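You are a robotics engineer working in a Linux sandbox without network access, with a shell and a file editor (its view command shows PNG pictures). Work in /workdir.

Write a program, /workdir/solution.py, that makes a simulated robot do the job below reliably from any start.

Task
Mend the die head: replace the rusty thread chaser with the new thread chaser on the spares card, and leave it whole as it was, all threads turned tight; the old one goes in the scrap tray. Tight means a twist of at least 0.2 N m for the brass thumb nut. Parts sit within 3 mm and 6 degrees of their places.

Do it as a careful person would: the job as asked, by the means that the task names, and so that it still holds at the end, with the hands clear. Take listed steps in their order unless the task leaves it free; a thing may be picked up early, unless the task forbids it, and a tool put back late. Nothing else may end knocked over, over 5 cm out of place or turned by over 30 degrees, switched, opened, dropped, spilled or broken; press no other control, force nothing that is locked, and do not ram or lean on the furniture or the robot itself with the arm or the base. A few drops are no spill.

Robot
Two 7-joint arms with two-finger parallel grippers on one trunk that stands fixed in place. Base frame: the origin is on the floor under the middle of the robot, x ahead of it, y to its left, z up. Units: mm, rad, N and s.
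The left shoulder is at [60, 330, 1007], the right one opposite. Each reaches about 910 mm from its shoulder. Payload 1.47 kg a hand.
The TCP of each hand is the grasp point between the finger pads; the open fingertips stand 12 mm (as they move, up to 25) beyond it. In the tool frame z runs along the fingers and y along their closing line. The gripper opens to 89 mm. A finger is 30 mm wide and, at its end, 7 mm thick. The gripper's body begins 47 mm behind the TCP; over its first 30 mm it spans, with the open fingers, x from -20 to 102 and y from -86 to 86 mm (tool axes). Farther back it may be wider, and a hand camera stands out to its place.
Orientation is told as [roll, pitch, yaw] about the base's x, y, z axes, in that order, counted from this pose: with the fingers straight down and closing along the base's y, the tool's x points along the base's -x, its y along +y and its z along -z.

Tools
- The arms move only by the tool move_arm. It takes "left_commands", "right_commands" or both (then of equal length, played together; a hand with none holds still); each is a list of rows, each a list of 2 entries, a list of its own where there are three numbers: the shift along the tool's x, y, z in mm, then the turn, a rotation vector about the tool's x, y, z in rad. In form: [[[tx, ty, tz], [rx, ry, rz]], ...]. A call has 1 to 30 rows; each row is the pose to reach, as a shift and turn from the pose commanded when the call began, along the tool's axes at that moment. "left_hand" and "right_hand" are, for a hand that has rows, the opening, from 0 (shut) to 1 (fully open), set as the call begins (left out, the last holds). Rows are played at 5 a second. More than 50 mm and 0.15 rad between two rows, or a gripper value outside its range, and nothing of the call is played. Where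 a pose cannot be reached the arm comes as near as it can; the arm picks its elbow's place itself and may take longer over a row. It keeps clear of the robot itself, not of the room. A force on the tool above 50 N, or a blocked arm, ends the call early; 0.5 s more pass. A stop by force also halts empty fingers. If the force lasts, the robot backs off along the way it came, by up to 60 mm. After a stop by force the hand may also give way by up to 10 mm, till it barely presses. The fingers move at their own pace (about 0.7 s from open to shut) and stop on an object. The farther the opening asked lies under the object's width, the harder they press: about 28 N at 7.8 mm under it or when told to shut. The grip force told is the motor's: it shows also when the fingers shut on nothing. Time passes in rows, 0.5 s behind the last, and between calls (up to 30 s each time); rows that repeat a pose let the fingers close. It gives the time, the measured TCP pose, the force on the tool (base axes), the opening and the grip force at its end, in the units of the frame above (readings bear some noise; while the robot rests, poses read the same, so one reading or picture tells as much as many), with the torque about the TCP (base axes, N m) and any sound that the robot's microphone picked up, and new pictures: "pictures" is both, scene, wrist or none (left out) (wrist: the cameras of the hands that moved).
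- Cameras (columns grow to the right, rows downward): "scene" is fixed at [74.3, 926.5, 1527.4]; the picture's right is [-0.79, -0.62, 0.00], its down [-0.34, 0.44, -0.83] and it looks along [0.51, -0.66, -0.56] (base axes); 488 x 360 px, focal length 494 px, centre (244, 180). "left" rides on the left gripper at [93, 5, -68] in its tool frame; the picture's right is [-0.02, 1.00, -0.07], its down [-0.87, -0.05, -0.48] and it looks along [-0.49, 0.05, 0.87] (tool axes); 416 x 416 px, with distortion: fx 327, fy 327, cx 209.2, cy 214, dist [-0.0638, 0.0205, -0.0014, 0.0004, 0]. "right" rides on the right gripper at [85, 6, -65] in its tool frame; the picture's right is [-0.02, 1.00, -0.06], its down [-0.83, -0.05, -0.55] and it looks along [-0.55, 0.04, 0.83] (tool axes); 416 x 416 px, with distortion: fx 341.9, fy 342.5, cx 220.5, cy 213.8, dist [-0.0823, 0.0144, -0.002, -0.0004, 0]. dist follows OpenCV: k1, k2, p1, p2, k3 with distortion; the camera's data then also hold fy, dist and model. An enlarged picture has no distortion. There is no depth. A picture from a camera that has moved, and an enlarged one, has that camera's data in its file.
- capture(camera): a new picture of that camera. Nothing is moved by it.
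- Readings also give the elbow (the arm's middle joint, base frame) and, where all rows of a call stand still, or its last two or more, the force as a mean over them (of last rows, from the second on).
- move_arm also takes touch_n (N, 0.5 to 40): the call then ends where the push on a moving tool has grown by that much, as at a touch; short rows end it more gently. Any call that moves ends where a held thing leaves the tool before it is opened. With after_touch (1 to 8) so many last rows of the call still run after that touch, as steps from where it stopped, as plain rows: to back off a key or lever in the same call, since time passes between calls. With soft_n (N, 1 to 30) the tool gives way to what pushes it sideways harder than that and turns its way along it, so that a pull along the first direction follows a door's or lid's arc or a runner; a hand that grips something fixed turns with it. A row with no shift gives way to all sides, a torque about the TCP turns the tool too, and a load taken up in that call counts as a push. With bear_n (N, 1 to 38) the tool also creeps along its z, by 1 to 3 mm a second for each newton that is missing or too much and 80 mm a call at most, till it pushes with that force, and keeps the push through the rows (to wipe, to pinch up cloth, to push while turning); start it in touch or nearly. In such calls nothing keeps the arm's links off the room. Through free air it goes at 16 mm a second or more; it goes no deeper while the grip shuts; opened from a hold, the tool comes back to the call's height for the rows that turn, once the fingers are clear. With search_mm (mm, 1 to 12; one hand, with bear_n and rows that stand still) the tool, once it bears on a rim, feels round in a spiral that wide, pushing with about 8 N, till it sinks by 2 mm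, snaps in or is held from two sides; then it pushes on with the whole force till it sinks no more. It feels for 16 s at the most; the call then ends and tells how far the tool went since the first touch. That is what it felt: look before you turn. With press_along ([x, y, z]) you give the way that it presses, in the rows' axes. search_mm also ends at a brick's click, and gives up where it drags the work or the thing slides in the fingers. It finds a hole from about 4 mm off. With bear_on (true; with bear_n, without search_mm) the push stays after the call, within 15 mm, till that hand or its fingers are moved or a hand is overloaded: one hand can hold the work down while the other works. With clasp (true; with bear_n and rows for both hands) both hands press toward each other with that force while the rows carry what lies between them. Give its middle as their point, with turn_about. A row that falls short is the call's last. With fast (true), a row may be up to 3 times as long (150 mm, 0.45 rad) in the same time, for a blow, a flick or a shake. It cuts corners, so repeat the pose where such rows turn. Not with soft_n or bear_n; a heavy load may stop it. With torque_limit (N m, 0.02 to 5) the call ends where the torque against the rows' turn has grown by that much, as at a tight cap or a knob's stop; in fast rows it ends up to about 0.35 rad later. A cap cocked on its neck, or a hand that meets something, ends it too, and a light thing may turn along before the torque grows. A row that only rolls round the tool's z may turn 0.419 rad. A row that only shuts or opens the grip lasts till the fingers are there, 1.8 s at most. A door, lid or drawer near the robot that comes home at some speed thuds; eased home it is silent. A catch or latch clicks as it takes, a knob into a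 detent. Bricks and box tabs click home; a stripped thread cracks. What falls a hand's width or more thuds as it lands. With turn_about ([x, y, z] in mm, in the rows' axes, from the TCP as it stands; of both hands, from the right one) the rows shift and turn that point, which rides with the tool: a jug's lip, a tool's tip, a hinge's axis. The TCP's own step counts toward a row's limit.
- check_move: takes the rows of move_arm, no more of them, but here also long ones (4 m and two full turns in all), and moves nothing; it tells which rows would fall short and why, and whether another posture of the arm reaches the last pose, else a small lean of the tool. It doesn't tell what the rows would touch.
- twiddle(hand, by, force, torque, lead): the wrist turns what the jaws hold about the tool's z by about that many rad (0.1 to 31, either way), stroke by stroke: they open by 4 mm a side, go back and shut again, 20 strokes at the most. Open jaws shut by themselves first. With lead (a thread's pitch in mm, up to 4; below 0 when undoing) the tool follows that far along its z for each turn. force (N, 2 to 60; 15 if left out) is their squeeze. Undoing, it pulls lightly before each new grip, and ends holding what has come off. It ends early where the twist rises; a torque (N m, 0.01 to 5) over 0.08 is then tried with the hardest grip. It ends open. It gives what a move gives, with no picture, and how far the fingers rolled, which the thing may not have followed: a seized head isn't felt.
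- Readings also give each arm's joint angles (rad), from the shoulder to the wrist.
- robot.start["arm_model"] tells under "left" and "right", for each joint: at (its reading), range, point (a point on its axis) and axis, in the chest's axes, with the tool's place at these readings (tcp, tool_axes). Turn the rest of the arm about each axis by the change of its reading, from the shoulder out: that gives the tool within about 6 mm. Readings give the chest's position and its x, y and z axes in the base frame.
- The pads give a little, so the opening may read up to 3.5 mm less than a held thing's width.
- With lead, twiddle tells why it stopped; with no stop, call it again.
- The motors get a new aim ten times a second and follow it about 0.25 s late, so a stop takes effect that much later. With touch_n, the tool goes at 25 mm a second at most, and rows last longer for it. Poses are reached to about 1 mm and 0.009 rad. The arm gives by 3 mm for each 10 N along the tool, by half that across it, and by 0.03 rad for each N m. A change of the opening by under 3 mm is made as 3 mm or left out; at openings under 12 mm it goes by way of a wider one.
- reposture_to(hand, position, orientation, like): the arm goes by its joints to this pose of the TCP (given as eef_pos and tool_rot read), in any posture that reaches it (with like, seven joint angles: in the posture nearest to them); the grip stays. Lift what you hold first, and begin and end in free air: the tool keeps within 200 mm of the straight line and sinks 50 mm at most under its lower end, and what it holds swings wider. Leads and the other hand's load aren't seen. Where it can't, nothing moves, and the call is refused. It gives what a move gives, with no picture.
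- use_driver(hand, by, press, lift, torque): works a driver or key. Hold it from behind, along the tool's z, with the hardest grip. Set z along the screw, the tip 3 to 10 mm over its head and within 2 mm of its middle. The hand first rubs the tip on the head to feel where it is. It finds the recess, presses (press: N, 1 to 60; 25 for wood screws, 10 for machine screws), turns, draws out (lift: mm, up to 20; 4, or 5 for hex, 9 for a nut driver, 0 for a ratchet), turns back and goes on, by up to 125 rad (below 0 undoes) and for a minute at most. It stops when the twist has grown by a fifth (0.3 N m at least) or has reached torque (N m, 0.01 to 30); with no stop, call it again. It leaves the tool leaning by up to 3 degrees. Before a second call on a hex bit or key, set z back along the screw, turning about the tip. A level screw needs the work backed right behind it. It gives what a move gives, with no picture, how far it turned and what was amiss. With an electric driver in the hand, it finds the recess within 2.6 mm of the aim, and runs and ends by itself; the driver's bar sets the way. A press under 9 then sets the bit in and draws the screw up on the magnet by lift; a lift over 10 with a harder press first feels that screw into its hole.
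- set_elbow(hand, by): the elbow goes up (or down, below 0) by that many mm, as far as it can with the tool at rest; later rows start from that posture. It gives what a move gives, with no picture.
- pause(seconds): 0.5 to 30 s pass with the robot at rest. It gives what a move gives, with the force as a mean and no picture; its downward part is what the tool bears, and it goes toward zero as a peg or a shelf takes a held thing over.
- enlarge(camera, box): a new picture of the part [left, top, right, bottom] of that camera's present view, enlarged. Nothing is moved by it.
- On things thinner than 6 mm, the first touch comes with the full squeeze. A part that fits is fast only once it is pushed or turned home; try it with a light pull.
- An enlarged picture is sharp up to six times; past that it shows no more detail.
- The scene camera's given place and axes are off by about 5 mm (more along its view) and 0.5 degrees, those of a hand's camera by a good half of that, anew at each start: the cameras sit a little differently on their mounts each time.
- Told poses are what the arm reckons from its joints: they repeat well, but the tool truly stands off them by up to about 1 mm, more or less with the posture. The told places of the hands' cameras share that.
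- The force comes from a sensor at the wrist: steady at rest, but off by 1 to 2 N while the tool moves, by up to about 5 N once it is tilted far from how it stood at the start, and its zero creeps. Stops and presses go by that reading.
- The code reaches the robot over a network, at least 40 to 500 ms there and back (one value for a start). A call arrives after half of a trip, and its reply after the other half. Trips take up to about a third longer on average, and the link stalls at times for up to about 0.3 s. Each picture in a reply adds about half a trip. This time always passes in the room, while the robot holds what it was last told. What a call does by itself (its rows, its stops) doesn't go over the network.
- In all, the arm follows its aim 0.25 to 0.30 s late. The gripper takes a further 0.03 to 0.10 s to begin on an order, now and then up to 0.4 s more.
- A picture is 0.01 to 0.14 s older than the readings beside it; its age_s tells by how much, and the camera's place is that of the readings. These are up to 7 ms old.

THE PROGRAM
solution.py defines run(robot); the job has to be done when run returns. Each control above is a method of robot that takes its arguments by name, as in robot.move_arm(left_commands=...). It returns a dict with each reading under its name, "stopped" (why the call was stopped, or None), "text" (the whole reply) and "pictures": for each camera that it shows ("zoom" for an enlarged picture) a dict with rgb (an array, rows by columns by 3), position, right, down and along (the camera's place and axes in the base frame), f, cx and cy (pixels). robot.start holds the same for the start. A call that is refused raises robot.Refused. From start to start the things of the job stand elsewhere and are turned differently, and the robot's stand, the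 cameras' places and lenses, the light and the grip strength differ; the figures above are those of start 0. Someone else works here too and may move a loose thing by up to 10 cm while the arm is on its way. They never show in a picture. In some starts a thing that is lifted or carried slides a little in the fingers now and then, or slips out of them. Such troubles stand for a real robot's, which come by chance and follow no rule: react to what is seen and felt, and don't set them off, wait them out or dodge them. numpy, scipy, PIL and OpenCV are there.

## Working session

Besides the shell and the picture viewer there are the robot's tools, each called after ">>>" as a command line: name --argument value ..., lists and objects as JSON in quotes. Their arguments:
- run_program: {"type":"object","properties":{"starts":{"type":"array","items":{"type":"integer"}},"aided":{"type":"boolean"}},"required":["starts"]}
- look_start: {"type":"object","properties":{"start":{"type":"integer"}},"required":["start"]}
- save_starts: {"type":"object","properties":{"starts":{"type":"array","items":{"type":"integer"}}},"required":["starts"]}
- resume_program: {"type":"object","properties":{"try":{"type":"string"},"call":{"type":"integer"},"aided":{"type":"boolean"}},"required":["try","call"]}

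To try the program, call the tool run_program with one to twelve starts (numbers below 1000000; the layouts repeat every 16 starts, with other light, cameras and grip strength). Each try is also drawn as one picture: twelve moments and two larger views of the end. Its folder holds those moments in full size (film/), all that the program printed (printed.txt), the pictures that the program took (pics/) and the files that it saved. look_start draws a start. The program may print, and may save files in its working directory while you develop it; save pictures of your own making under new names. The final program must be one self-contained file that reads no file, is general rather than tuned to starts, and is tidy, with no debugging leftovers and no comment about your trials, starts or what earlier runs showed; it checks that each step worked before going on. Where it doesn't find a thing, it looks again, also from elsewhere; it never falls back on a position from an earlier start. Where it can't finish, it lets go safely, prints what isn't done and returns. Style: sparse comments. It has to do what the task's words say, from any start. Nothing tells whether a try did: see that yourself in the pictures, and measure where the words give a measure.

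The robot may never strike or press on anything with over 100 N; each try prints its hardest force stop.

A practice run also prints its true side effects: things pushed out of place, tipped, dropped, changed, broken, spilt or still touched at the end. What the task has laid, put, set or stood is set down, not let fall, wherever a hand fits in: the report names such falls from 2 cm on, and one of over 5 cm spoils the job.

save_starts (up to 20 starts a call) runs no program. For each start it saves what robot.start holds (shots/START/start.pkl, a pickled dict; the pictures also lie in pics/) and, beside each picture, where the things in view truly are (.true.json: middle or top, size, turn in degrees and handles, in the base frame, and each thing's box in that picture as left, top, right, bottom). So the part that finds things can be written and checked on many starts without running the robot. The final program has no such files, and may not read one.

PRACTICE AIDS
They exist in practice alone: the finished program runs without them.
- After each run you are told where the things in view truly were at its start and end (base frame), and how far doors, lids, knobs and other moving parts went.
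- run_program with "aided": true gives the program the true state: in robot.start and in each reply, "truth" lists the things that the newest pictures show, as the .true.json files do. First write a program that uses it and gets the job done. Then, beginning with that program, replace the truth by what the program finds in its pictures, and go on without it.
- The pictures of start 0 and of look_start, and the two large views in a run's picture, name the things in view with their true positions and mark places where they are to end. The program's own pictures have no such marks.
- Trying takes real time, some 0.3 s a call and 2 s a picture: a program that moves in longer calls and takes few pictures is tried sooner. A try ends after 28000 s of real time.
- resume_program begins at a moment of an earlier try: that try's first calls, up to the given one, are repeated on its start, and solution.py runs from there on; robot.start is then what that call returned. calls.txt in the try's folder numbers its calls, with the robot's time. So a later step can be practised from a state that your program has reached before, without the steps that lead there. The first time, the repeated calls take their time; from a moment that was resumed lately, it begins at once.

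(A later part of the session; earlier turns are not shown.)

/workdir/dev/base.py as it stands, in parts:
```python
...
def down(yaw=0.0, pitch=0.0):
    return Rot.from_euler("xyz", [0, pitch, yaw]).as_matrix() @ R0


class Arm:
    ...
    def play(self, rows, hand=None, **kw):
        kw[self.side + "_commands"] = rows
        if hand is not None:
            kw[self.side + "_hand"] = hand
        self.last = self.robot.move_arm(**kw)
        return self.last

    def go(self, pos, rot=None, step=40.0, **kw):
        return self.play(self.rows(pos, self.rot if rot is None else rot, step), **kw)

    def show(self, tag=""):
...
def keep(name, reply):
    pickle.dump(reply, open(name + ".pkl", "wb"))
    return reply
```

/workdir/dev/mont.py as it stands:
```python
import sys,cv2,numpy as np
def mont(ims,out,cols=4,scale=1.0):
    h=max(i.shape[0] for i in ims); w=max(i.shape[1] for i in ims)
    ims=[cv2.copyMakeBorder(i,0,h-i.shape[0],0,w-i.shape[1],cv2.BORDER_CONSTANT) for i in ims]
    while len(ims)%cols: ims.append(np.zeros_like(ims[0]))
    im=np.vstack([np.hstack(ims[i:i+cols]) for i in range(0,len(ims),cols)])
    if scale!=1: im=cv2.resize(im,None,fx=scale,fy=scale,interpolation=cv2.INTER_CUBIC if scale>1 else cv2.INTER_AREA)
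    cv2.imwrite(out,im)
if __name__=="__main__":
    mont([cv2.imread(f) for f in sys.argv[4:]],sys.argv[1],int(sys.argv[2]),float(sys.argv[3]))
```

View /workdir/pics/m.png

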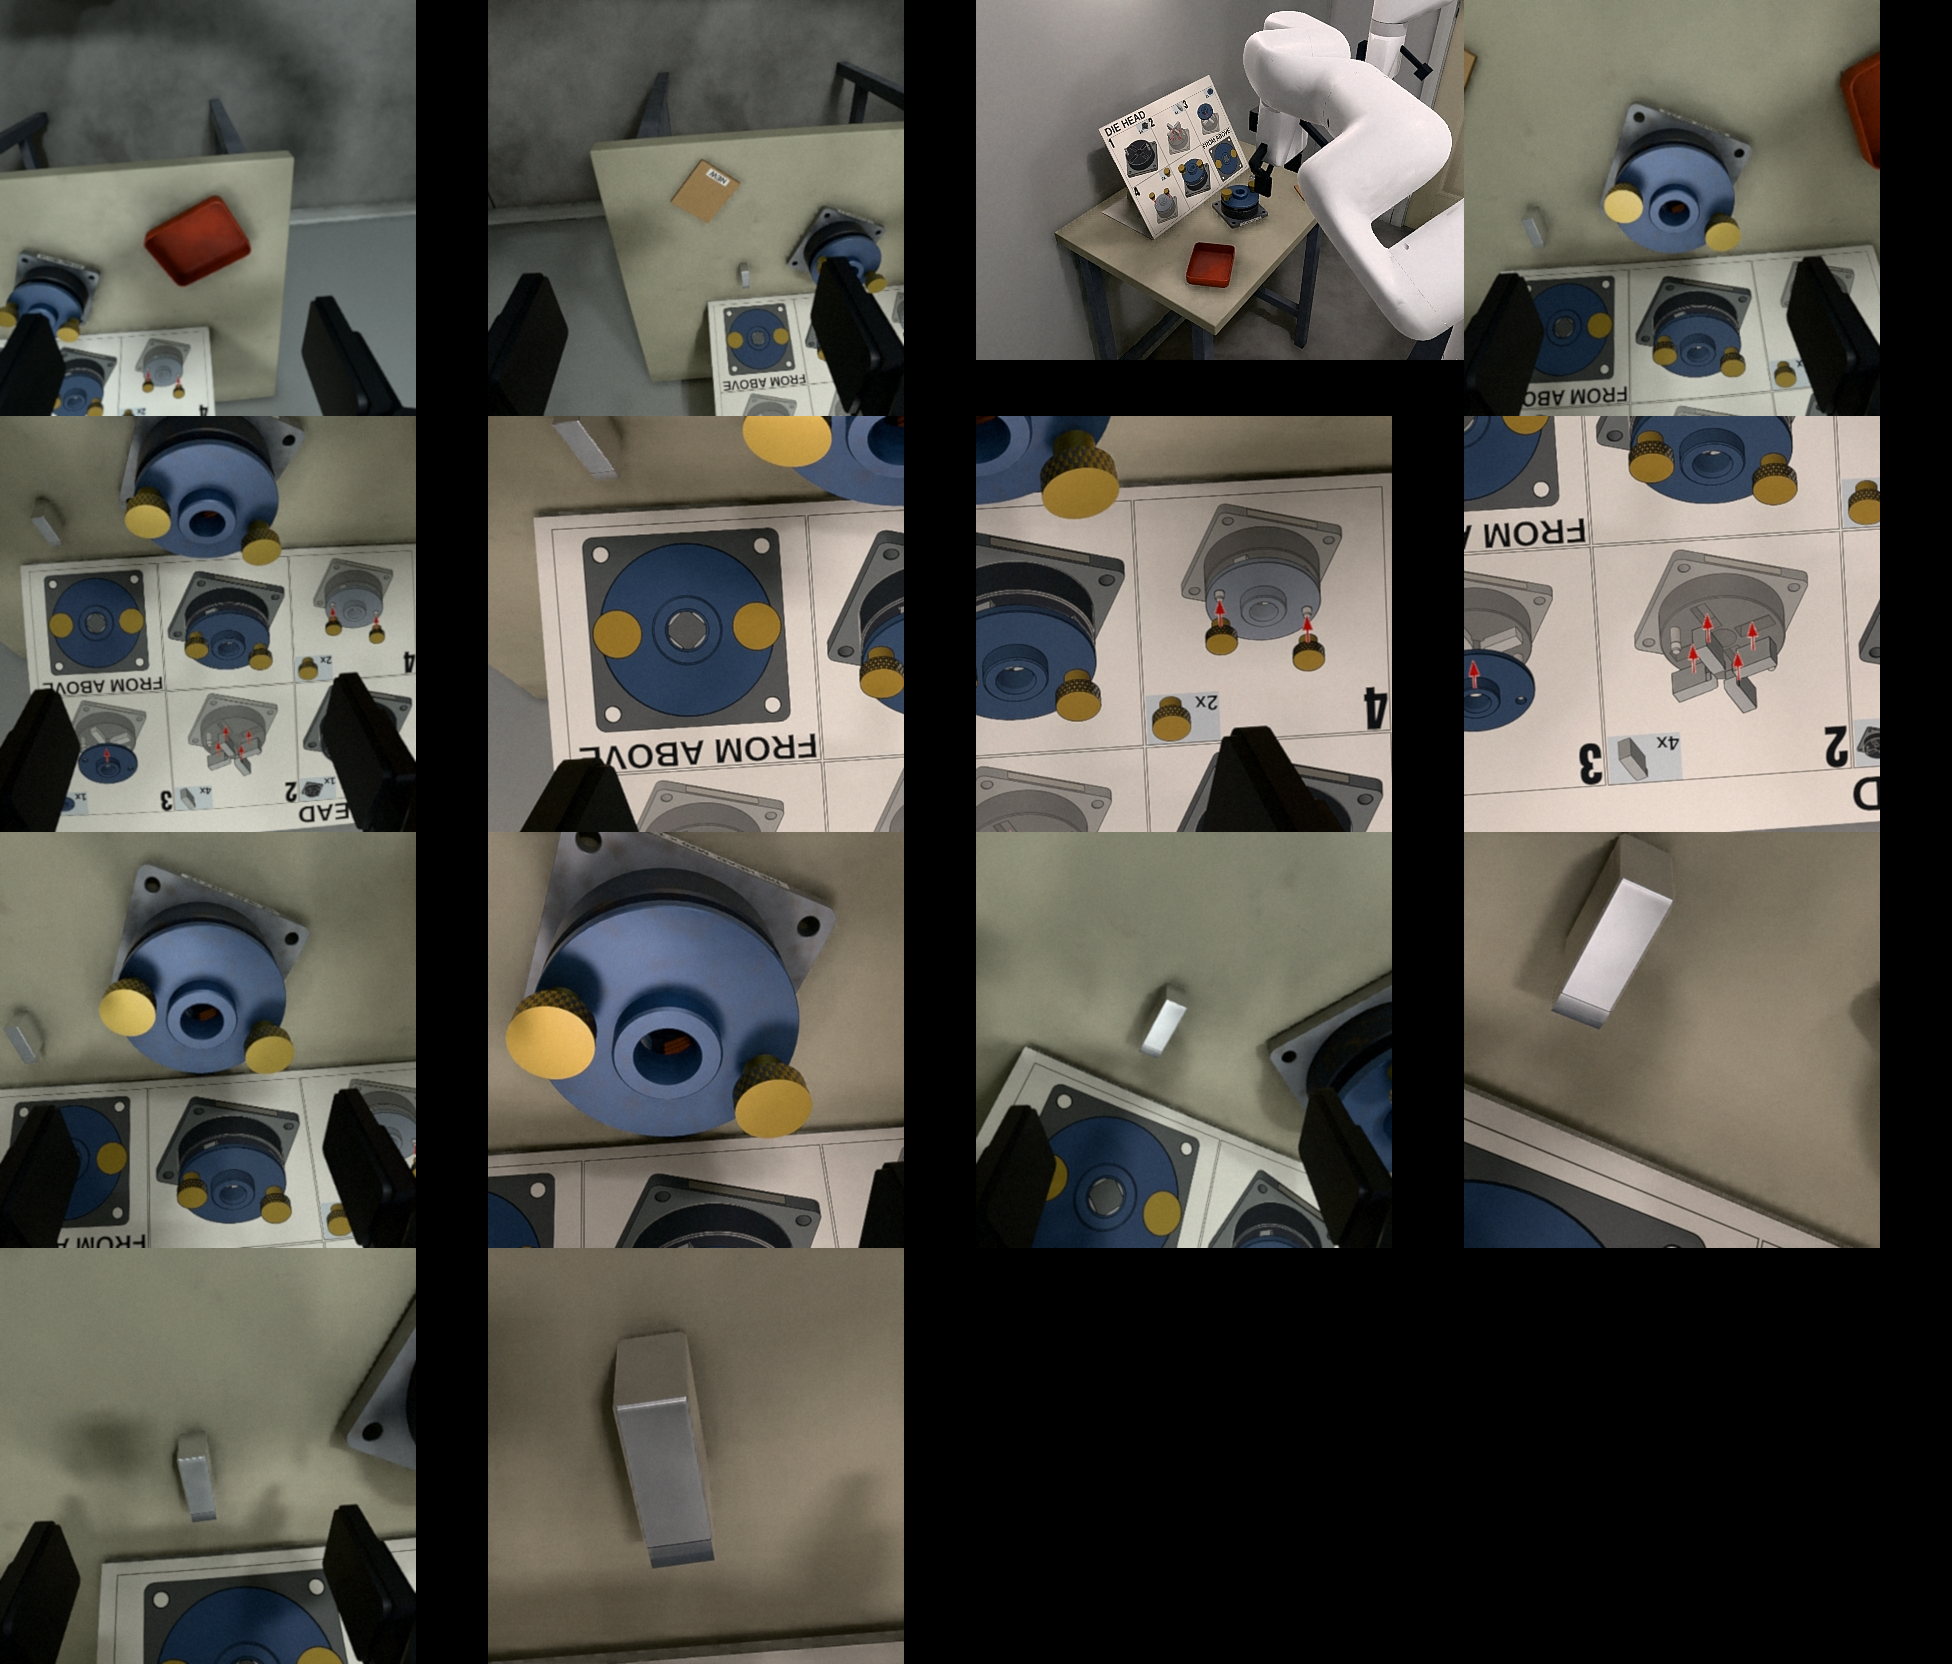

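```bash
cd /workdir && cat dev/base.py > solution.py; cat >> solution.py <<'EOF'


def run(robot):
    a = Arm(robot, "left")
    still = [[[0, 0, 0], [0, 0, 0]]]
    a.go([590, 190, 800], down(0, 0)); a.show()
    for w in (1.0, 0.7, 0.5, 0.35, 0.15, 0.0):
        a.go([590, 190, 775], down(0, 0), hand=w); a.play(still * 3)
        keep("w%d" % (w * 100), robot.capture(camera="left"))
        a.go([590, 190, 740], down(0, 0), step=1.5, touch_n=3); a.show("touch")
    a.go([590, 190, 880], down(0, 0), hand=0.5); a.show()
    a.go([691, 123, 860], down(0.6, 0)); a.show()
    keep("a", robot.capture(camera="left"))
    keep("az", robot.enlarge(camera="left", box=[90, 130, 350, 390]))
    a.go([691, 123, 830], down(0.6, 0), step=5, touch_n=5); a.show()
    keep("b", robot.capture(camera="left"))
    a.play(still * 3, hand=0.0); a.show("shut")
    keep("c", robot.capture(camera="left"))
    a.last = robot.twiddle(hand="left", by=-6.28, force=20, lead=-1.5); a.show("tw")
    keep("d", robot.capture(camera="left"))
    print([t for t in robot.capture(camera="left")["truth"] if "nut" in t["name"]])
EOF
```

```text
(no output)
```

>>> run_program --starts '[0]' --aided true

```text
start 0: the program ran to its end; ended at 60 s after 36 calls; force stops 0; side effects: the hand isn't clear of head nut; picture: runs/003_start0/film.png
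truly, at the start (base frame, mm): die head body middle [675.0, 87.0, 768.0], turned -113.0 degrees; thread chaser middle [651.0, 77.0, 774.0], turned -158.0 degrees; thread chaser middle [719.0, -46.0, 749.0], turned -174.0 degrees; die head cover middle [676.0, 87.0, 794.0], turned -112.0 degrees; brass thumb nut middle [691.0, 123.0, 805.0], turned 144.0 degrees; brass thumb nut middle [660.0, 51.0, 802.0], turned -113.0 degrees; scrap tray top [601.0, 297.0, 742.0], turned 119.0 degrees; scrap tray middle [601.0, 297.0, 750.0], turned 119.0 degrees; spares card middle [578.0, -103.0, 741.0], turned -126.0 degrees
truly, at the end (base frame, mm): die head body middle [675.0, 87.0, 768.0], turned -113.0 degrees; thread chaser middle [651.0, 77.0, 774.0], turned -158.0 degrees; thread chaser middle [685.0, 63.0, 774.0], turned -68.0 degrees; thread chaser middle [719.0, -46.0, 749.0], turned -174.0 degrees; thread chaser middle [666.0, 111.0, 774.0], turned 112.0 degrees; die head cover middle [676.0, 87.0, 794.0], turned -112.0 degrees; brass thumb nut middle [691.0, 123.0, 806.0], turned 144.0 degrees; brass thumb nut middle [660.0, 51.0, 802.0], turned -112.0 degrees; rusty thread chaser middle [700.0, 97.0, 774.0], turned 22.0 degrees; scrap tray top [600.0, 257.0, 742.0], turned 119.0 degrees; leaflet middle [869.0, 104.0, 868.0], turned -89.0 degrees; scrap tray middle [600.0, 257.0, 750.0], turned 119.0 degrees; spares card middle [578.0, -103.0, 741.0], turned -126.0 degrees
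 hand): the force on the tool changed by as much as was asked; the commanded pose now lies on the row's line, as far along as the tool got
     ["left joints allow a turn about the tool's z of: [0.873, -5.76]", "stopped in row 3 (left hand): the force on the tool changed by as much as was asked; the commanded pose now lies on the row's line, as far along as the tool got"]
touch t 27.1 pos [589.9, 189.8, 772.7] rot [-0.005, 0.003, 0.004] F [-0.2, 0.2, 0.3] M [-0.03, -0.02, 0.0] w 24.5 g 22.1 q [2.464, -0.976, -2.012, 1.84, -1.028, 1.058, -2.258] stopped stopped in row 4 (left hand): the force on the tool changed by as much as was asked; the commanded pose now lies on the row's line, as far along as the tool got
     ["left joints allow a turn about the tool's z of: [0.873, -5.76]", "stopped in row 4 (left hand): the force on the tool changed by as much as was asked; the commanded pose now lies on the row's line, as far along as the tool got"]
 t 28.4 pos [589.6, 190.4, 880.1] rot [0.0, -0.008, -0.005] F [0.5, 0.4, -0.5] M [-0.04, 0.06, 0.0] w 43.9 g 0.1 q [2.372, -0.845, -1.817, 1.799, -0.883, 1.232, -2.33] stopped None
     ["left joints allow a turn about the tool's z of: [0.873, -5.76]"]
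 t 30.7 pos [690.8, 122.5, 859.3] rot [0.004, -0.002, 0.602] F [-0.2, 0.1, 0.1] M [-0.01, -0.03, 0.0] w 43.9 g 0.0 q [2.904, -1.058, -2.098, 1.157, -0.88, 1.368, -1.836] stopped None
     ["left joints allow a turn about the tool's z of: [1.222, -4.887]"]
 t 32.9 pos [690.6, 124.0, 829.9] rot [-0.003, -0.002, 0.602] F [0.4, 0.1, 0.1] M [0.0, 0.07, 0.0] w 43.9 g 0.1 q [2.892, -1.077, -2.133, 1.206, -0.885, 1.295, -1.826] stopped None
     ["left joints allow a turn about the tool's z of: [1.222, -4.887]"]
shut t 34.4 pos [690.9, 123.6, 830.6] rot [-0.003, -0.002, 0.602] F [0.5, -0.4, 0.1] M [-0.01, -0.01, 0.02] w 27.2 g 27.7 q [2.894, -1.077, -2.133, 1.203, -0.885, 1.297, -1.826] stopped None
     ["left joints allow a turn about the tool's z of: [1.222, -4.887]"]
tw t 59.1 pos [692.0, 124.0, 832.3] rot [-0.001, 0.0, -2.55] F [0.0, -0.1, 0.1] M [0.0, 0.02, 0.01] w 40.9 g 0.1 q [2.92, -1.059, -2.176, 1.187, -0.843, 1.293, 1.285] stopped None
     ['fingers rolled: -6.283', 'strokes: 3']
[{'name': 'brass thumb nut', 'centre': [691.0, 123.0, 806.0], 'size': [27.0, 27.0, 24.0], 'yaw': 144.0, 'tilt': 0, 'foot_top_z': [794.0, 818.0]}, {'name': 'brass thumb nut', 'centre': [660.0, 51.0, 802.0], 'size': [27.0, 27.0, 24.0], 'yaw': -112.0, 'tilt': 0, 'foot_top_z': [791.0, 814.0]}]
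```

```bash
cd /workdir && grep -v "^     " runs/003_start0/printed.txt | cut -c1-220; cat runs/003_start0/calls.txt | tail -8; python3 dev/mont.py pics/m.png 4 0.8 $(ls runs/003_start0/pics/*.png | tail -11)
```

```text
 t 2.4 pos [590.1, 190.4, 799.2] rot [0.0, 0.002, 0.003] F [-0.4, -0.4, 0.0] M [0.08, -0.05, 0.02] w 88.7 g 0.1 q [2.449, -0.922, -1.981, 1.84, -0.972, 1.086, -2.283] stopped None
touch t 5.9 pos [590.4, 189.9, 774.3] rot [0.0, 0.0, -0.003] F [0.1, 0.1, 0.1] M [0.0, 0.03, -0.01] w 88.7 g 0.0 q [2.471, -0.962, -2.019, 1.841, -1.018, 1.052, -2.267] stopped stopped in row 3 (left hand): the force on 
touch t 9.7 pos [592.2, 189.5, 781.2] rot [0.011, -0.005, -0.003] F [0.6, -0.7, 2.5] M [0.06, 0.02, -0.02] w 62.5 g 0.0 q [2.475, -0.951, -2.012, 1.834, -1.016, 1.066, -2.267] stopped stopped in row 3 (left hand): the fo
touch t 15.3 pos [589.0, 190.6, 762.9] rot [-0.007, 0.002, 0.005] F [-0.1, -0.2, 3.1] M [0.0, 0.03, 0.0] w 47.2 g 0.2 q [2.471, -0.983, -2.033, 1.847, -1.038, 1.033, -2.251] stopped stopped in row 11 (left hand): the for
touch t 19.9 pos [590.5, 189.2, 773.1] rot [0.0, -0.005, -0.007] F [0.0, -0.8, 2.4] M [-0.03, 0.01, 0.01] w 34.4 g 0.0 q [2.468, -0.972, -2.014, 1.843, -1.033, 1.052, -2.262] stopped stopped in row 6 (left hand): the for
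touch t 23.5 pos [589.3, 190.7, 772.5] rot [0.003, 0.009, 0.004] F [-0.4, 0.2, 0.4] M [-0.02, -0.01, 0.0] w 24.5 g 21.4 q [2.47, -0.974, -2.014, 1.838, -1.025, 1.065, -2.26] stopped stopped in row 3 (left hand): the forc
touch t 27.1 pos [589.9, 189.8, 772.7] rot [-0.005, 0.003, 0.004] F [-0.2, 0.2, 0.3] M [-0.03, -0.02, 0.0] w 24.5 g 22.1 q [2.464, -0.976, -2.012, 1.84, -1.028, 1.058, -2.258] stopped stopped in row 4 (left hand): the fo
 t 28.4 pos [589.6, 190.4, 880.1] rot [0.0, -0.008, -0.005] F [0.5, 0.4, -0.5] M [-0.04, 0.06, 0.0] w 43.9 g 0.1 q [2.372, -0.845, -1.817, 1.799, -0.883, 1.232, -2.33] stopped None
 t 30.7 pos [690.8, 122.5, 859.3] rot [0.004, -0.002, 0.602] F [-0.2, 0.1, 0.1] M [-0.01, -0.03, 0.0] w 43.9 g 0.0 q [2.904, -1.058, -2.098, 1.157, -0.88, 1.368, -1.836] stopped None
 t 32.9 pos [690.6, 124.0, 829.9] rot [-0.003, -0.002, 0.602] F [0.4, 0.1, 0.1] M [0.0, 0.07, 0.0] w 43.9 g 0.1 q [2.892, -1.077, -2.133, 1.206, -0.885, 1.295, -1.826] stopped None
shut t 34.4 pos [690.9, 123.6, 830.6] rot [-0.003, -0.002, 0.602] F [0.5, -0.4, 0.1] M [-0.01, -0.01, 0.02] w 27.2 g 27.7 q [2.894, -1.077, -2.133, 1.203, -0.885, 1.297, -1.826] stopped None
tw t 59.1 pos [692.0, 124.0, 832.3] rot [-0.001, 0.0, -2.55] F [0.0, -0.1, 0.1] M [0.0, 0.02, 0.01] w 40.9 g 0.1 q [2.92, -1.059, -2.176, 1.187, -0.843, 1.293, 1.285] stopped None
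[{'name': 'brass thumb nut', 'centre': [691.0, 123.0, 806.0], 'size': [27.0, 27.0, 24.0], 'yaw': 144.0, 'tilt': 0, 'foot_top_z': [794.0, 818.0]}, {'name': 'brass thumb nut', 'centre': [660.0, 51.0, 802.0], 'size': [27.0,
29 31.0 s enlarge
30 32.9 s move_arm
31 32.9 s capture
32 34.4 s move_arm
33 34.5 s capture
34 59.1 s twiddle
35 59.2 s capture
36 59.4 s capture
```

View /workdir/pics/m.png

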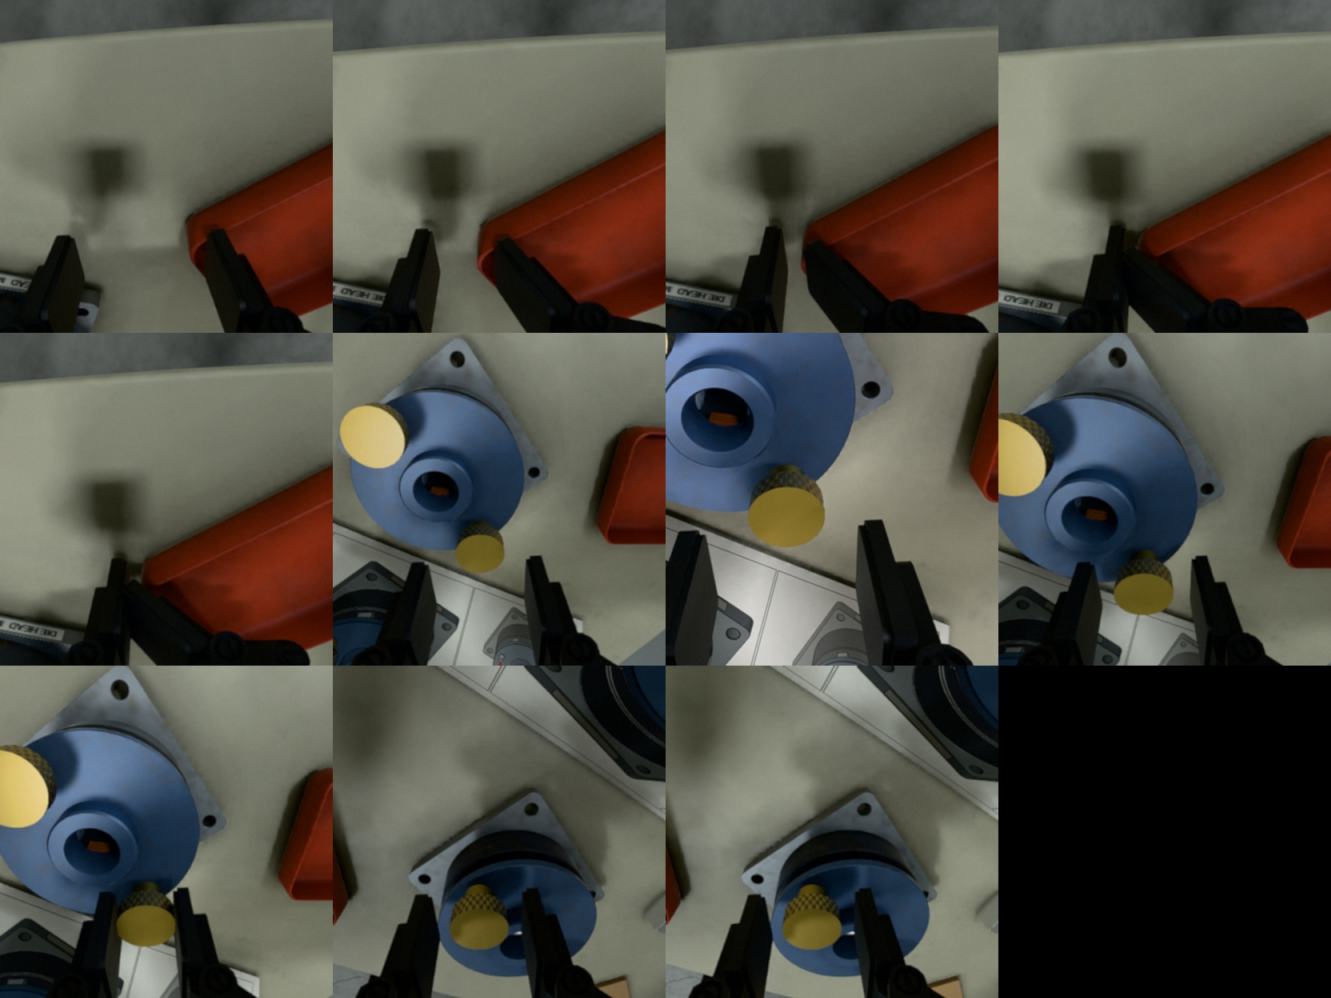

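View /workdir/runs/003_start0/film.png

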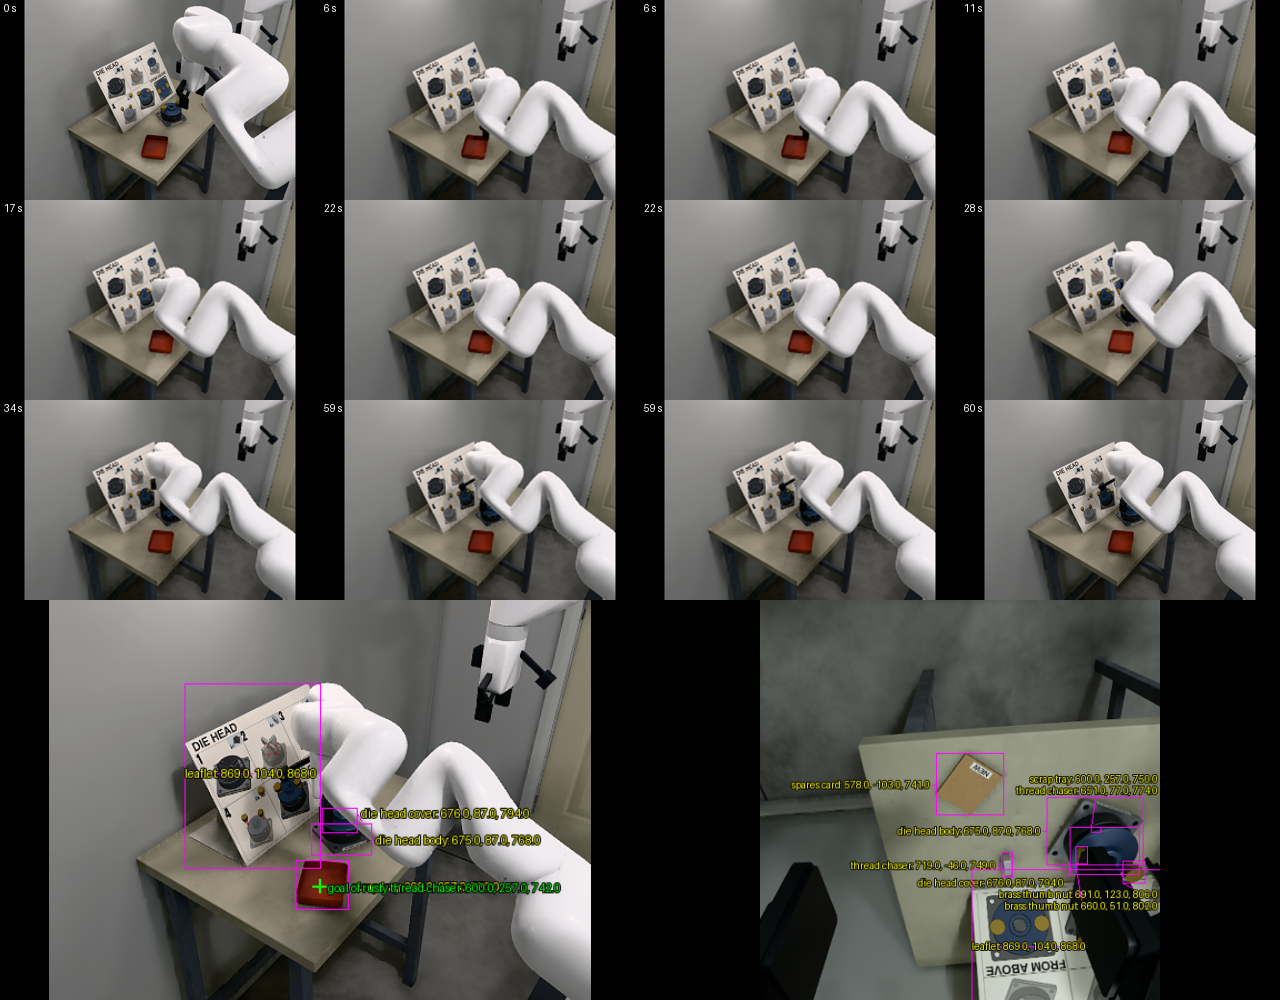

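```bash
cd /workdir && cat > dev/base.py <<'EOF'
import pickle
import numpy as np
import cv2
from scipy.spatial.transform import Rotation as Rot

R0 = np.diag([-1.0, 1.0, -1.0])
STILL = [[[0, 0, 0], [0, 0, 0]]]


def down(yaw=0.0, pitch=0.0):
    return Rot.from_euler("xyz", [0, pitch, yaw]).as_matrix() @ R0


class Arm:
    def __init__(self, robot, side):
        self.robot, self.side = robot, side
        self.last = robot.start
        if side + "_eef_pos" not in self.last:
            self.last = robot.pause(seconds=0.5)
        self.sync()

    def sync(self):
        self.cp, self.cR = self.pos, self.rot

    @property
    def pos(self):
        return np.array(self.last[self.side + "_eef_pos"], float)

    @property
    def rot(self):
        return Rot.from_euler("xyz", self.last[self.side + "_tool_rot"]).as_matrix() @ R0

    def rows(self, pos, rot, step=40.0, turn=0.13):
        R = self.cR
        t = R.T @ (np.asarray(pos, float) - self.cp)
        w = Rot.from_matrix(R.T @ rot).as_rotvec()
        n = max(1, int(np.ceil(max(np.linalg.norm(t) / step, np.linalg.norm(w) / turn))))
        return [[(t * k / n).tolist(), (w * k / n).tolist()] for k in range(1, n + 1)]

    def play(self, rows, hand=None, **kw):
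        kw[self.side + "_commands"] = rows
        if hand is not None:
            kw[self.side + "_hand"] = hand
        self.last = self.robot.move_arm(**kw)
        if self.last["stopped"] or "out of reach" in self.last["text"] or "bear_n" in kw or "soft_n" in kw:
            self.sync()
        else:
            self.cp = self.cp + self.cR @ np.array(rows[-1][0])
            self.cR = self.cR @ Rot.from_rotvec(rows[-1][1]).as_matrix()
        return self.last

    def go(self, pos, rot=None, step=40.0, **kw):
        return self.play(self.rows(pos, self.cR if rot is None else rot, step), **kw)

    def roll(self, by, dz=0.0, wait=0, step=0.4, **kw):
        n = int(np.ceil(abs(by) / step))
        return self.play(STILL * wait + [[[0, 0, dz * k / n], [0, 0, by * k / n]] for k in range(1, n + 1)], **kw)

    def show(self, tag=""):
        r, s = self.last, self.side
        print(tag, "t", r["time_s"], "pos", r[s + "_eef_pos"], "err", np.round(self.pos - self.cp, 1), "rot", r[s + "_tool_rot"], "F", r[s + "_force"], "M", r[s + "_moment"],
              "w", r[s + "_width"], "g", r[s + "_grip_force"], "q7", r[s + "_joint angles"][6])
        extra = [l[:150] for l in r["text"].split("\n") if not l.startswith(("left_", "right_", "time_s", "chest")) and "joints allow" not in l]
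        if extra:
            print("    ", extra)


def keep(name, reply):
    pickle.dump(reply, open(name + ".pkl", "wb"))
    return reply


def truth(robot, cam, word):
    print("   TRUTH", [(t["name"], t["centre"], t["yaw"], t["tilt"], t["foot_top_z"]) for t in robot.capture(camera=cam)["truth"] if any(w in t["name"] for w in word.split()) and "centre" in t])
EOF
cat dev/base.py > solution.py; cat >> solution.py <<'EOF'


def run(robot):
    a = Arm(robot, "left")
    a.go([715, 240, 800], down(0, 0)); a.show()
    a.play(STILL); a.show("still")
    a.play(STILL); a.show("still")
    for d in ([0.3, 0, 0], [0.3, 0, 0], [0, 0.3, 0], [0, -0.5, 0], [-1, 0, 0], [0, 0, -2], [0, 0, -5], [0, 0, 5], [3, 0, 0], [-3, 0, 0]):
        a.go(a.cp + d); a.show(str(d))
    for w in (1.0, 0.7, 0.5, 0.35, 0.15, 0.0):
        a.go([715, 240, 772], down(0, 0), hand=w); a.play(STILL * 3)
        keep("w%d" % (w * 100), robot.capture(camera="left"))
        a.go([715, 240, 742], down(0, 0), step=1.01, touch_n=3); a.show("touch")
    a.go([715, 240, 860], down(0, 0), hand=0.45); a.show()
    a.go([660, 51, 860], down(-0.9, 0)); a.show()
    a.go([660, 51, 826], step=5, touch_n=5); a.show()
    for k in range(14):
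        a.play(STILL, hand=0.0)
        a.roll(-2.4, dz=-2.4 / 6.283 * 1.5, step=0.15); a.show("undo %d" % k)
        a.go(a.cp + [0, 0, 1.5]); a.show("   pull")
        truth(robot, "left", "nut body")
        if a.last["left_force"][2] > -1.5:
            break
        a.go(a.cp - [0, 0, 1.5])
        a.roll(2.4, wait=1, hand=0.42)
EOF
```

```text
(no output)
```

>>> run_program --starts '[0]' --aided true

```text
start 0: the program ran to its end; ended at 72 s after 50 calls; force stops 0; side effects: head nut is still touched; head nut was turned back after it was tightened; picture: runs/004_start0/film.png
truly, at the start (base frame, mm): die head body middle [675.0, 87.0, 768.0], turned -113.0 degrees; thread chaser middle [651.0, 77.0, 774.0], turned -158.0 degrees; thread chaser middle [719.0, -46.0, 749.0], turned -174.0 degrees; die head cover middle [676.0, 87.0, 794.0], turned -112.0 degrees; brass thumb nut middle [691.0, 123.0, 805.0], turned 144.0 degrees; brass thumb nut middle [660.0, 51.0, 802.0], turned -113.0 degrees; scrap tray top [601.0, 297.0, 742.0], turned 119.0 degrees; scrap tray middle [601.0, 297.0, 750.0], turned 119.0 degrees; spares card middle [578.0, -103.0, 741.0], turned -126.0 degrees
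truly, at the end (base frame, mm): die head body middle [675.0, 87.0, 768.0], turned -113.0 degrees; thread chaser middle [719.0, -46.0, 749.0], turned -174.0 degrees; die head cover middle [675.0, 86.0, 794.0], turned -112.0 degrees; brass thumb nut middle [691.0, 123.0, 805.0], turned 144.0 degrees; brass thumb nut middle [660.0, 51.0, 803.0], turned 162.0 degrees; scrap tray top [601.0, 297.0, 742.0], turned 119.0 degrees; spares card middle [578.0, -103.0, 741.0], turned -126.0 degrees; leaflet middle [869.0, 104.0, 868.0], turned -89.0 degrees; scrap tray middle [601.0, 297.0, 750.0], turned 119.0 degrees
14.8, 240.3, 762.7] err [0. 0. 0.] rot [0.0, 0.0, -0.005] F [0.0, 0.2, 0.5] M [-0.03, 0.01, 0.01] w 30.8 g 0.1 q7 -2.55
     ["stopped in row 12 (left hand): the force on the tool changed by as much as was asked; the commanded pose now lies on the row's line, as far along as t"]
touch t 44.0 pos [715.3, 239.8, 763.2] err [0. 0. 0.] rot [0.0, 0.0, 0.003] F [-0.2, 0.5, 0.5] M [-0.04, 0.02, 0.01] w 12.8 g 0.0 q7 -2.541
     ["stopped in row 12 (left hand): the force on the tool changed by as much as was asked; the commanded pose now lies on the row's line, as far along as t"]
touch t 49.2 pos [714.5, 240.4, 762.1] err [0. 0. 0.] rot [0.0, 0.0, 0.003] F [0.0, 0.0, 0.5] M [-0.02, 0.01, 0.01] w 0.0 g 23.1 q7 -2.539
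     ["stopped in row 12 (left hand): the force on the tool changed by as much as was asked; the commanded pose now lies on the row's line, as far along as t"]
 t 50.6 pos [714.1, 239.9, 859.3] err [-0.9 -0.1 -0.7] rot [-0.005, -0.005, -0.005] F [0.1, -0.1, -0.1] M [0.0, 0.02, 0.0] w 40.0 g 0.1 q7 -2.578
 t 53.6 pos [660.8, 60.0, 860.2] err [0. 0. 0.] rot [0.0, -0.003, -0.857] F [-0.1, 0.2, 0.0] M [-0.03, 0.0, 0.01] w 40.0 g 0.1 q7 -3.058
     ['left hand out of reach, approached as far as the arm can: row 7 (row 7: joint 7 at its end (1 is at the shoulder); short by 9.0 mm and 0.052 rad)']
 t 55.8 pos [660.5, 51.0, 826.6] err [0.5 0.  0.6] rot [0.0, -0.003, -0.857] F [-0.1, 0.0, 0.0] M [-0.01, -0.01, 0.02] w 40.0 g 0.0 q7 -3.044
undo 0 t 60.7 pos [660.2, 50.9, 827.7] err [ 0.2 -0.1  1.1] rot [-0.003, 0.0, 1.543] F [-0.5, 0.3, 2.9] M [0.0, 0.03, -0.01] w 27.2 g 27.5 q7 -0.642
   pull t 61.7 pos [660.2, 50.9, 827.7] err [ 0.2 -0.1 -0.4] rot [-0.003, 0.0, 1.541] F [0.2, -0.5, -1.6] M [-0.04, -0.01, 0.04] w 27.2 g 27.7 q7 -0.646
   TRUTH [('die head body', [675.0, 87.0, 768.0], -113.0, 0, [738.0, 799.0]), ('brass thumb nut', [691.0, 123.0, 805.0], 144.0, 0, [793.0, 816.0]), ('brass thumb nut', [660.0, 51.0, 803.0], 24.0, 0, [791.0, 815.0])]
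undo 1 t 70.8 pos [660.4, 50.6, 827.7] err [ 0.4 -0.4  0.6] rot [0.0, 0.002, 1.541] F [-3.6, -0.8, 0.0] M [-0.02, -0.05, -0.01] w 27.2 g 28.4 q7 -0.648
   pull t 71.6 pos [660.3, 50.6, 827.7] err [ 0.3 -0.4 -0.9] rot [0.0, 0.002, 1.545] F [-3.2, -1.4, -1.4] M [-0.04, -0.06, -0.02] w 27.2 g 27.7 q7 -0.644
   TRUTH [('die head body', [675.0, 87.0, 768.0], -113.0, 0, [738.0, 799.0]), ('brass thumb nut', [691.0, 123.0, 805.0], 144.0, 0, [793.0, 816.0]), ('brass thumb nut', [660.0, 51.0, 803.0], 162.0, 0, [792.0, 815.0])]
```

```bash
cd /workdir && cat runs/004_start0/printed.txt | sed 's/brass thumb nut/nut/g; s/die head //g' | cut -c1-230
```

```text
 t 2.6 pos [715.7, 240.6, 800.0] err [ 0.7  0.6 -0. ] rot [0.002, 0.004, 0.003] F [0.2, 0.0, 0.6] M [0.0, 0.02, -0.01] w 88.7 g 0.1 q7 -2.566
still t 3.4 pos [715.4, 240.4, 799.6] err [ 0.4  0.4 -0.4] rot [0.002, 0.0, 0.003] F [0.0, 0.1, 0.0] M [-0.02, 0.0, 0.0] w 88.7 g 0.1 q7 -2.562
still t 4.2 pos [715.3, 240.4, 799.5] err [ 0.3  0.4 -0.5] rot [0.002, 0.0, 0.003] F [0.1, -0.2, 0.1] M [0.01, 0.01, 0.0] w 88.7 g 0.2 q7 -2.562
[0.3, 0, 0] t 5.1 pos [715.3, 240.4, 799.5] err [ 0.   0.4 -0.5] rot [0.002, 0.0, 0.003] F [0.0, -0.2, 0.1] M [0.02, 0.0, 0.0] w 88.7 g 0.1 q7 -2.562
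[0.3, 0, 0] t 5.9 pos [715.3, 240.4, 799.5] err [-0.3  0.4 -0.5] rot [0.002, 0.0, 0.003] F [0.0, -0.1, 0.2] M [0.0, 0.0, 0.0] w 88.7 g 0.0 q7 -2.562
[0, 0.3, 0] t 6.7 pos [715.3, 240.4, 799.5] err [-0.3  0.1 -0.5] rot [0.002, 0.0, 0.003] F [0.0, 0.0, 0.2] M [0.0, 0.01, 0.0] w 88.7 g 0.1 q7 -2.562
[0, -0.5, 0] t 7.5 pos [715.6, 239.5, 799.3] err [ 0.  -0.3 -0.7] rot [0.002, 0.0, 0.001] F [0.1, 0.0, 0.0] M [0.0, 0.02, 0.01] w 88.7 g 0.1 q7 -2.562
[-1, 0, 0] t 8.3 pos [714.7, 239.7, 799.7] err [ 0.1 -0.1 -0.3] rot [0.002, 0.0, 0.003] F [-0.1, 0.0, 0.1] M [0.0, 0.01, 0.01] w 88.7 g 0.1 q7 -2.559
[0, 0, -2] t 9.2 pos [714.7, 239.8, 797.4] err [ 0.1 -0.  -0.6] rot [0.002, 0.0, 0.003] F [0.0, 0.2, 0.0] M [-0.03, 0.01, 0.01] w 88.7 g 0.1 q7 -2.559
[0, 0, -5] t 10.0 pos [715.0, 239.6, 792.7] err [ 0.4 -0.2 -0.3] rot [0.002, 0.0, 0.001] F [-0.2, -0.2, 0.5] M [0.03, -0.01, 0.01] w 88.7 g 0.1 q7 -2.557
[0, 0, 5] t 10.8 pos [714.4, 240.0, 797.4] err [-0.2  0.2 -0.6] rot [0.002, 0.0, 0.003] F [0.0, 0.0, -0.1] M [0.0, 0.0, 0.01] w 88.7 g 0.1 q7 -2.557
[3, 0, 0] t 11.6 pos [717.5, 239.8, 797.4] err [-0.1 -0.  -0.6] rot [0.002, 0.002, 0.003] F [-0.1, 0.0, 0.0] M [0.0, 0.0, 0.01] w 88.7 g 0.2 q7 -2.564
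[-3, 0, 0] t 12.4 pos [714.7, 240.1, 797.9] err [ 0.1  0.3 -0.1] rot [0.002, 0.0, 0.001] F [-0.1, -0.1, 0.1] M [0.02, -0.01, 0.01] w 88.7 g 0.1 q7 -2.557
touch t 20.4 pos [715.1, 240.6, 749.9] err [0. 0. 0.] rot [0.002, 0.0, 0.001] F [0.0, 0.1, 0.6] M [0.0, 0.03, 0.01] w 88.7 g 0.1 q7 -2.545
     ["stopped in row 25 (left hand): the force on the tool changed by as much as was asked; the commanded pose now lies on the row's line, as far along as t"]
touch t 26.6 pos [715.2, 239.6, 758.6] err [0. 0. 0.] rot [0.001, 0.002, 0.001] F [0.0, 0.0, 0.4] M [-0.02, 0.01, 0.02] w 61.9 g 0.3 q7 -2.545
     ["stopped in row 16 (left hand): the force on the tool changed by as much as was asked; the commanded pose now lies on the row's line, as far along as t"]
touch t 32.5 pos [715.4, 239.8, 761.5] err [0. 0. 0.] rot [0.001, 0.002, 0.001] F [-0.2, 0.1, 0.5] M [0.0, -0.01, 0.0] w 43.9 g 0.1 q7 -2.545
     ["stopped in row 13 (left hand): the force on the tool changed by as much as was asked; the commanded pose now lies on the row's line, as far along as t"]
touch t 38.2 pos [714.8, 240.3, 762.7] err [0. 0. 0.] rot [0.0, 0.0, -0.005] F [0.0, 0.2, 0.5] M [-0.03, 0.01, 0.01] w 30.8 g 0.1 q7 -2.55
     ["stopped in row 12 (left hand): the force on the tool changed by as much as was asked; the commanded pose now lies on the row's line, as far along as t"]
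touch t 44.0 pos [715.3, 239.8, 763.2] err [0. 0. 0.] rot [0.0, 0.0, 0.003] F [-0.2, 0.5, 0.5] M [-0.04, 0.02, 0.01] w 12.8 g 0.0 q7 -2.541
     ["stopped in row 12 (left hand): the force on the tool changed by as much as was asked; the commanded pose now lies on the row's line, as far along as t"]
touch t 49.2 pos [714.5, 240.4, 762.1] err [0. 0. 0.] rot [0.0, 0.0, 0.003] F [0.0, 0.0, 0.5] M [-0.02, 0.01, 0.01] w 0.0 g 23.1 q7 -2.539
     ["stopped in row 12 (left hand): the force on the tool changed by as much as was asked; the commanded pose now lies on the row's line, as far along as t"]
 t 50.6 pos [714.1, 239.9, 859.3] err [-0.9 -0.1 -0.7] rot [-0.005, -0.005, -0.005] F [0.1, -0.1, -0.1] M [0.0, 0.02, 0.0] w 40.0 g 0.1 q7 -2.578
 t 53.6 pos [660.8, 60.0, 860.2] err [0. 0. 0.] rot [0.0, -0.003, -0.857] F [-0.1, 0.2, 0.0] M [-0.03, 0.0, 0.01] w 40.0 g 0.1 q7 -3.058
     ['left hand out of reach, approached as far as the arm can: row 7 (row 7: joint 7 at its end (1 is at the shoulder); short by 9.0 mm and 0.052 rad)']
 t 55.8 pos [660.5, 51.0, 826.6] err [0.5 0.  0.6] rot [0.0, -0.003, -0.857] F [-0.1, 0.0, 0.0] M [-0.01, -0.01, 0.02] w 40.0 g 0.0 q7 -3.044
undo 0 t 60.7 pos [660.2, 50.9, 827.7] err [ 0.2 -0.1  1.1] rot [-0.003, 0.0, 1.543] F [-0.5, 0.3, 2.9] M [0.0, 0.03, -0.01] w 27.2 g 27.5 q7 -0.642
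   pull t 61.7 pos [660.2, 50.9, 827.7] err [ 0.2 -0.1 -0.4] rot [-0.003, 0.0, 1.541] F [0.2, -0.5, -1.6] M [-0.04, -0.01, 0.04] w 27.2 g 27.7 q7 -0.646
   TRUTH [('body', [675.0, 87.0, 768.0], -113.0, 0, [738.0, 799.0]), ('nut', [691.0, 123.0, 805.0], 144.0, 0, [793.0, 816.0]), ('nut', [660.0, 51.0, 803.0], 24.0, 0, [791.0, 815.0])]
undo 1 t 70.8 pos [660.4, 50.6, 827.7] err [ 0.4 -0.4  0.6] rot [0.0, 0.002, 1.541] F [-3.6, -0.8, 0.0] M [-0.02, -0.05, -0.01] w 27.2 g 28.4 q7 -0.648
   pull t 71.6 pos [660.3, 50.6, 827.7] err [ 0.3 -0.4 -0.9] rot [0.0, 0.002, 1.545] F [-3.2, -1.4, -1.4] M [-0.04, -0.06, -0.02] w 27.2 g 27.7 q7 -0.644
   TRUTH [('body', [675.0, 87.0, 768.0], -113.0, 0, [738.0, 799.0]), ('nut', [691.0, 123.0, 805.0], 144.0, 0, [793.0, 816.0]), ('nut', [660.0, 51.0, 803.0], 162.0, 0, [792.0, 815.0])]
```

```bash
cd /workdir && cat dev/base.py > solution.py; cat >> solution.py <<'EOF'


def undo(robot, a):
    for k in range(20):
        a.play(STILL, hand=0.0)
        a.roll(-2.4, dz=-2.4 / 6.283 * 1.5, step=0.4); a.show("undo %d" % k)
        z = a.pos[2]
        a.go(a.cp + [0, 0, 3]); a.show("   pull")
        truth(robot, "left", "nut")
        if a.pos[2] - z > 1.5:
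            break
        a.go(a.cp - [0, 0, 3])
        a.roll(2.4, wait=1, hand=0.42)


def run(robot):
    a = Arm(robot, "left")
    a.roll(2.3, wait=1, hand=0.42)
    a.go([660.3, 50.8, 827])
    undo(robot, a)
    a.go(a.cp + [0, 0, 25])
    keep("held", robot.capture(camera="left"))
    keep("heldz", robot.enlarge(camera="left", box=[130, 230, 290, 390]))
    a.go([560, 60, 850], down(0))
    a.go([560, 60, 782], down(0))
    a.go([560, 60, 762], step=1.01, touch_n=3); a.show("set")
    a.play(STILL, hand=0.45)
    a.go([560, 60, 860], down(0))
    a.go([691, 123, 860], down(-0.6)); a.show()
    keep("one", robot.capture(camera="left"))
    a.go([691, 123, 828], step=5, touch_n=5); a.show()
    undo(robot, a)
    a.go(a.cp + [0, 0, 25])
    a.go([560, 130, 850], down(0))
    a.go([560, 130, 782], down(0))
    a.go([560, 130, 762], step=1.01, touch_n=3); a.show("set")
    a.play(STILL, hand=0.6)
    a.go([560, 130, 860], down(0))
    a.go([675, 87, 860], down(0)); a.show()
    keep("two", robot.capture(camera="left"))
    keep("twoz", robot.enlarge(camera="left", box=[80, 120, 340, 380]))
    truth(robot, "left", "nut cover body")
EOF
```

```text
(no output)
```

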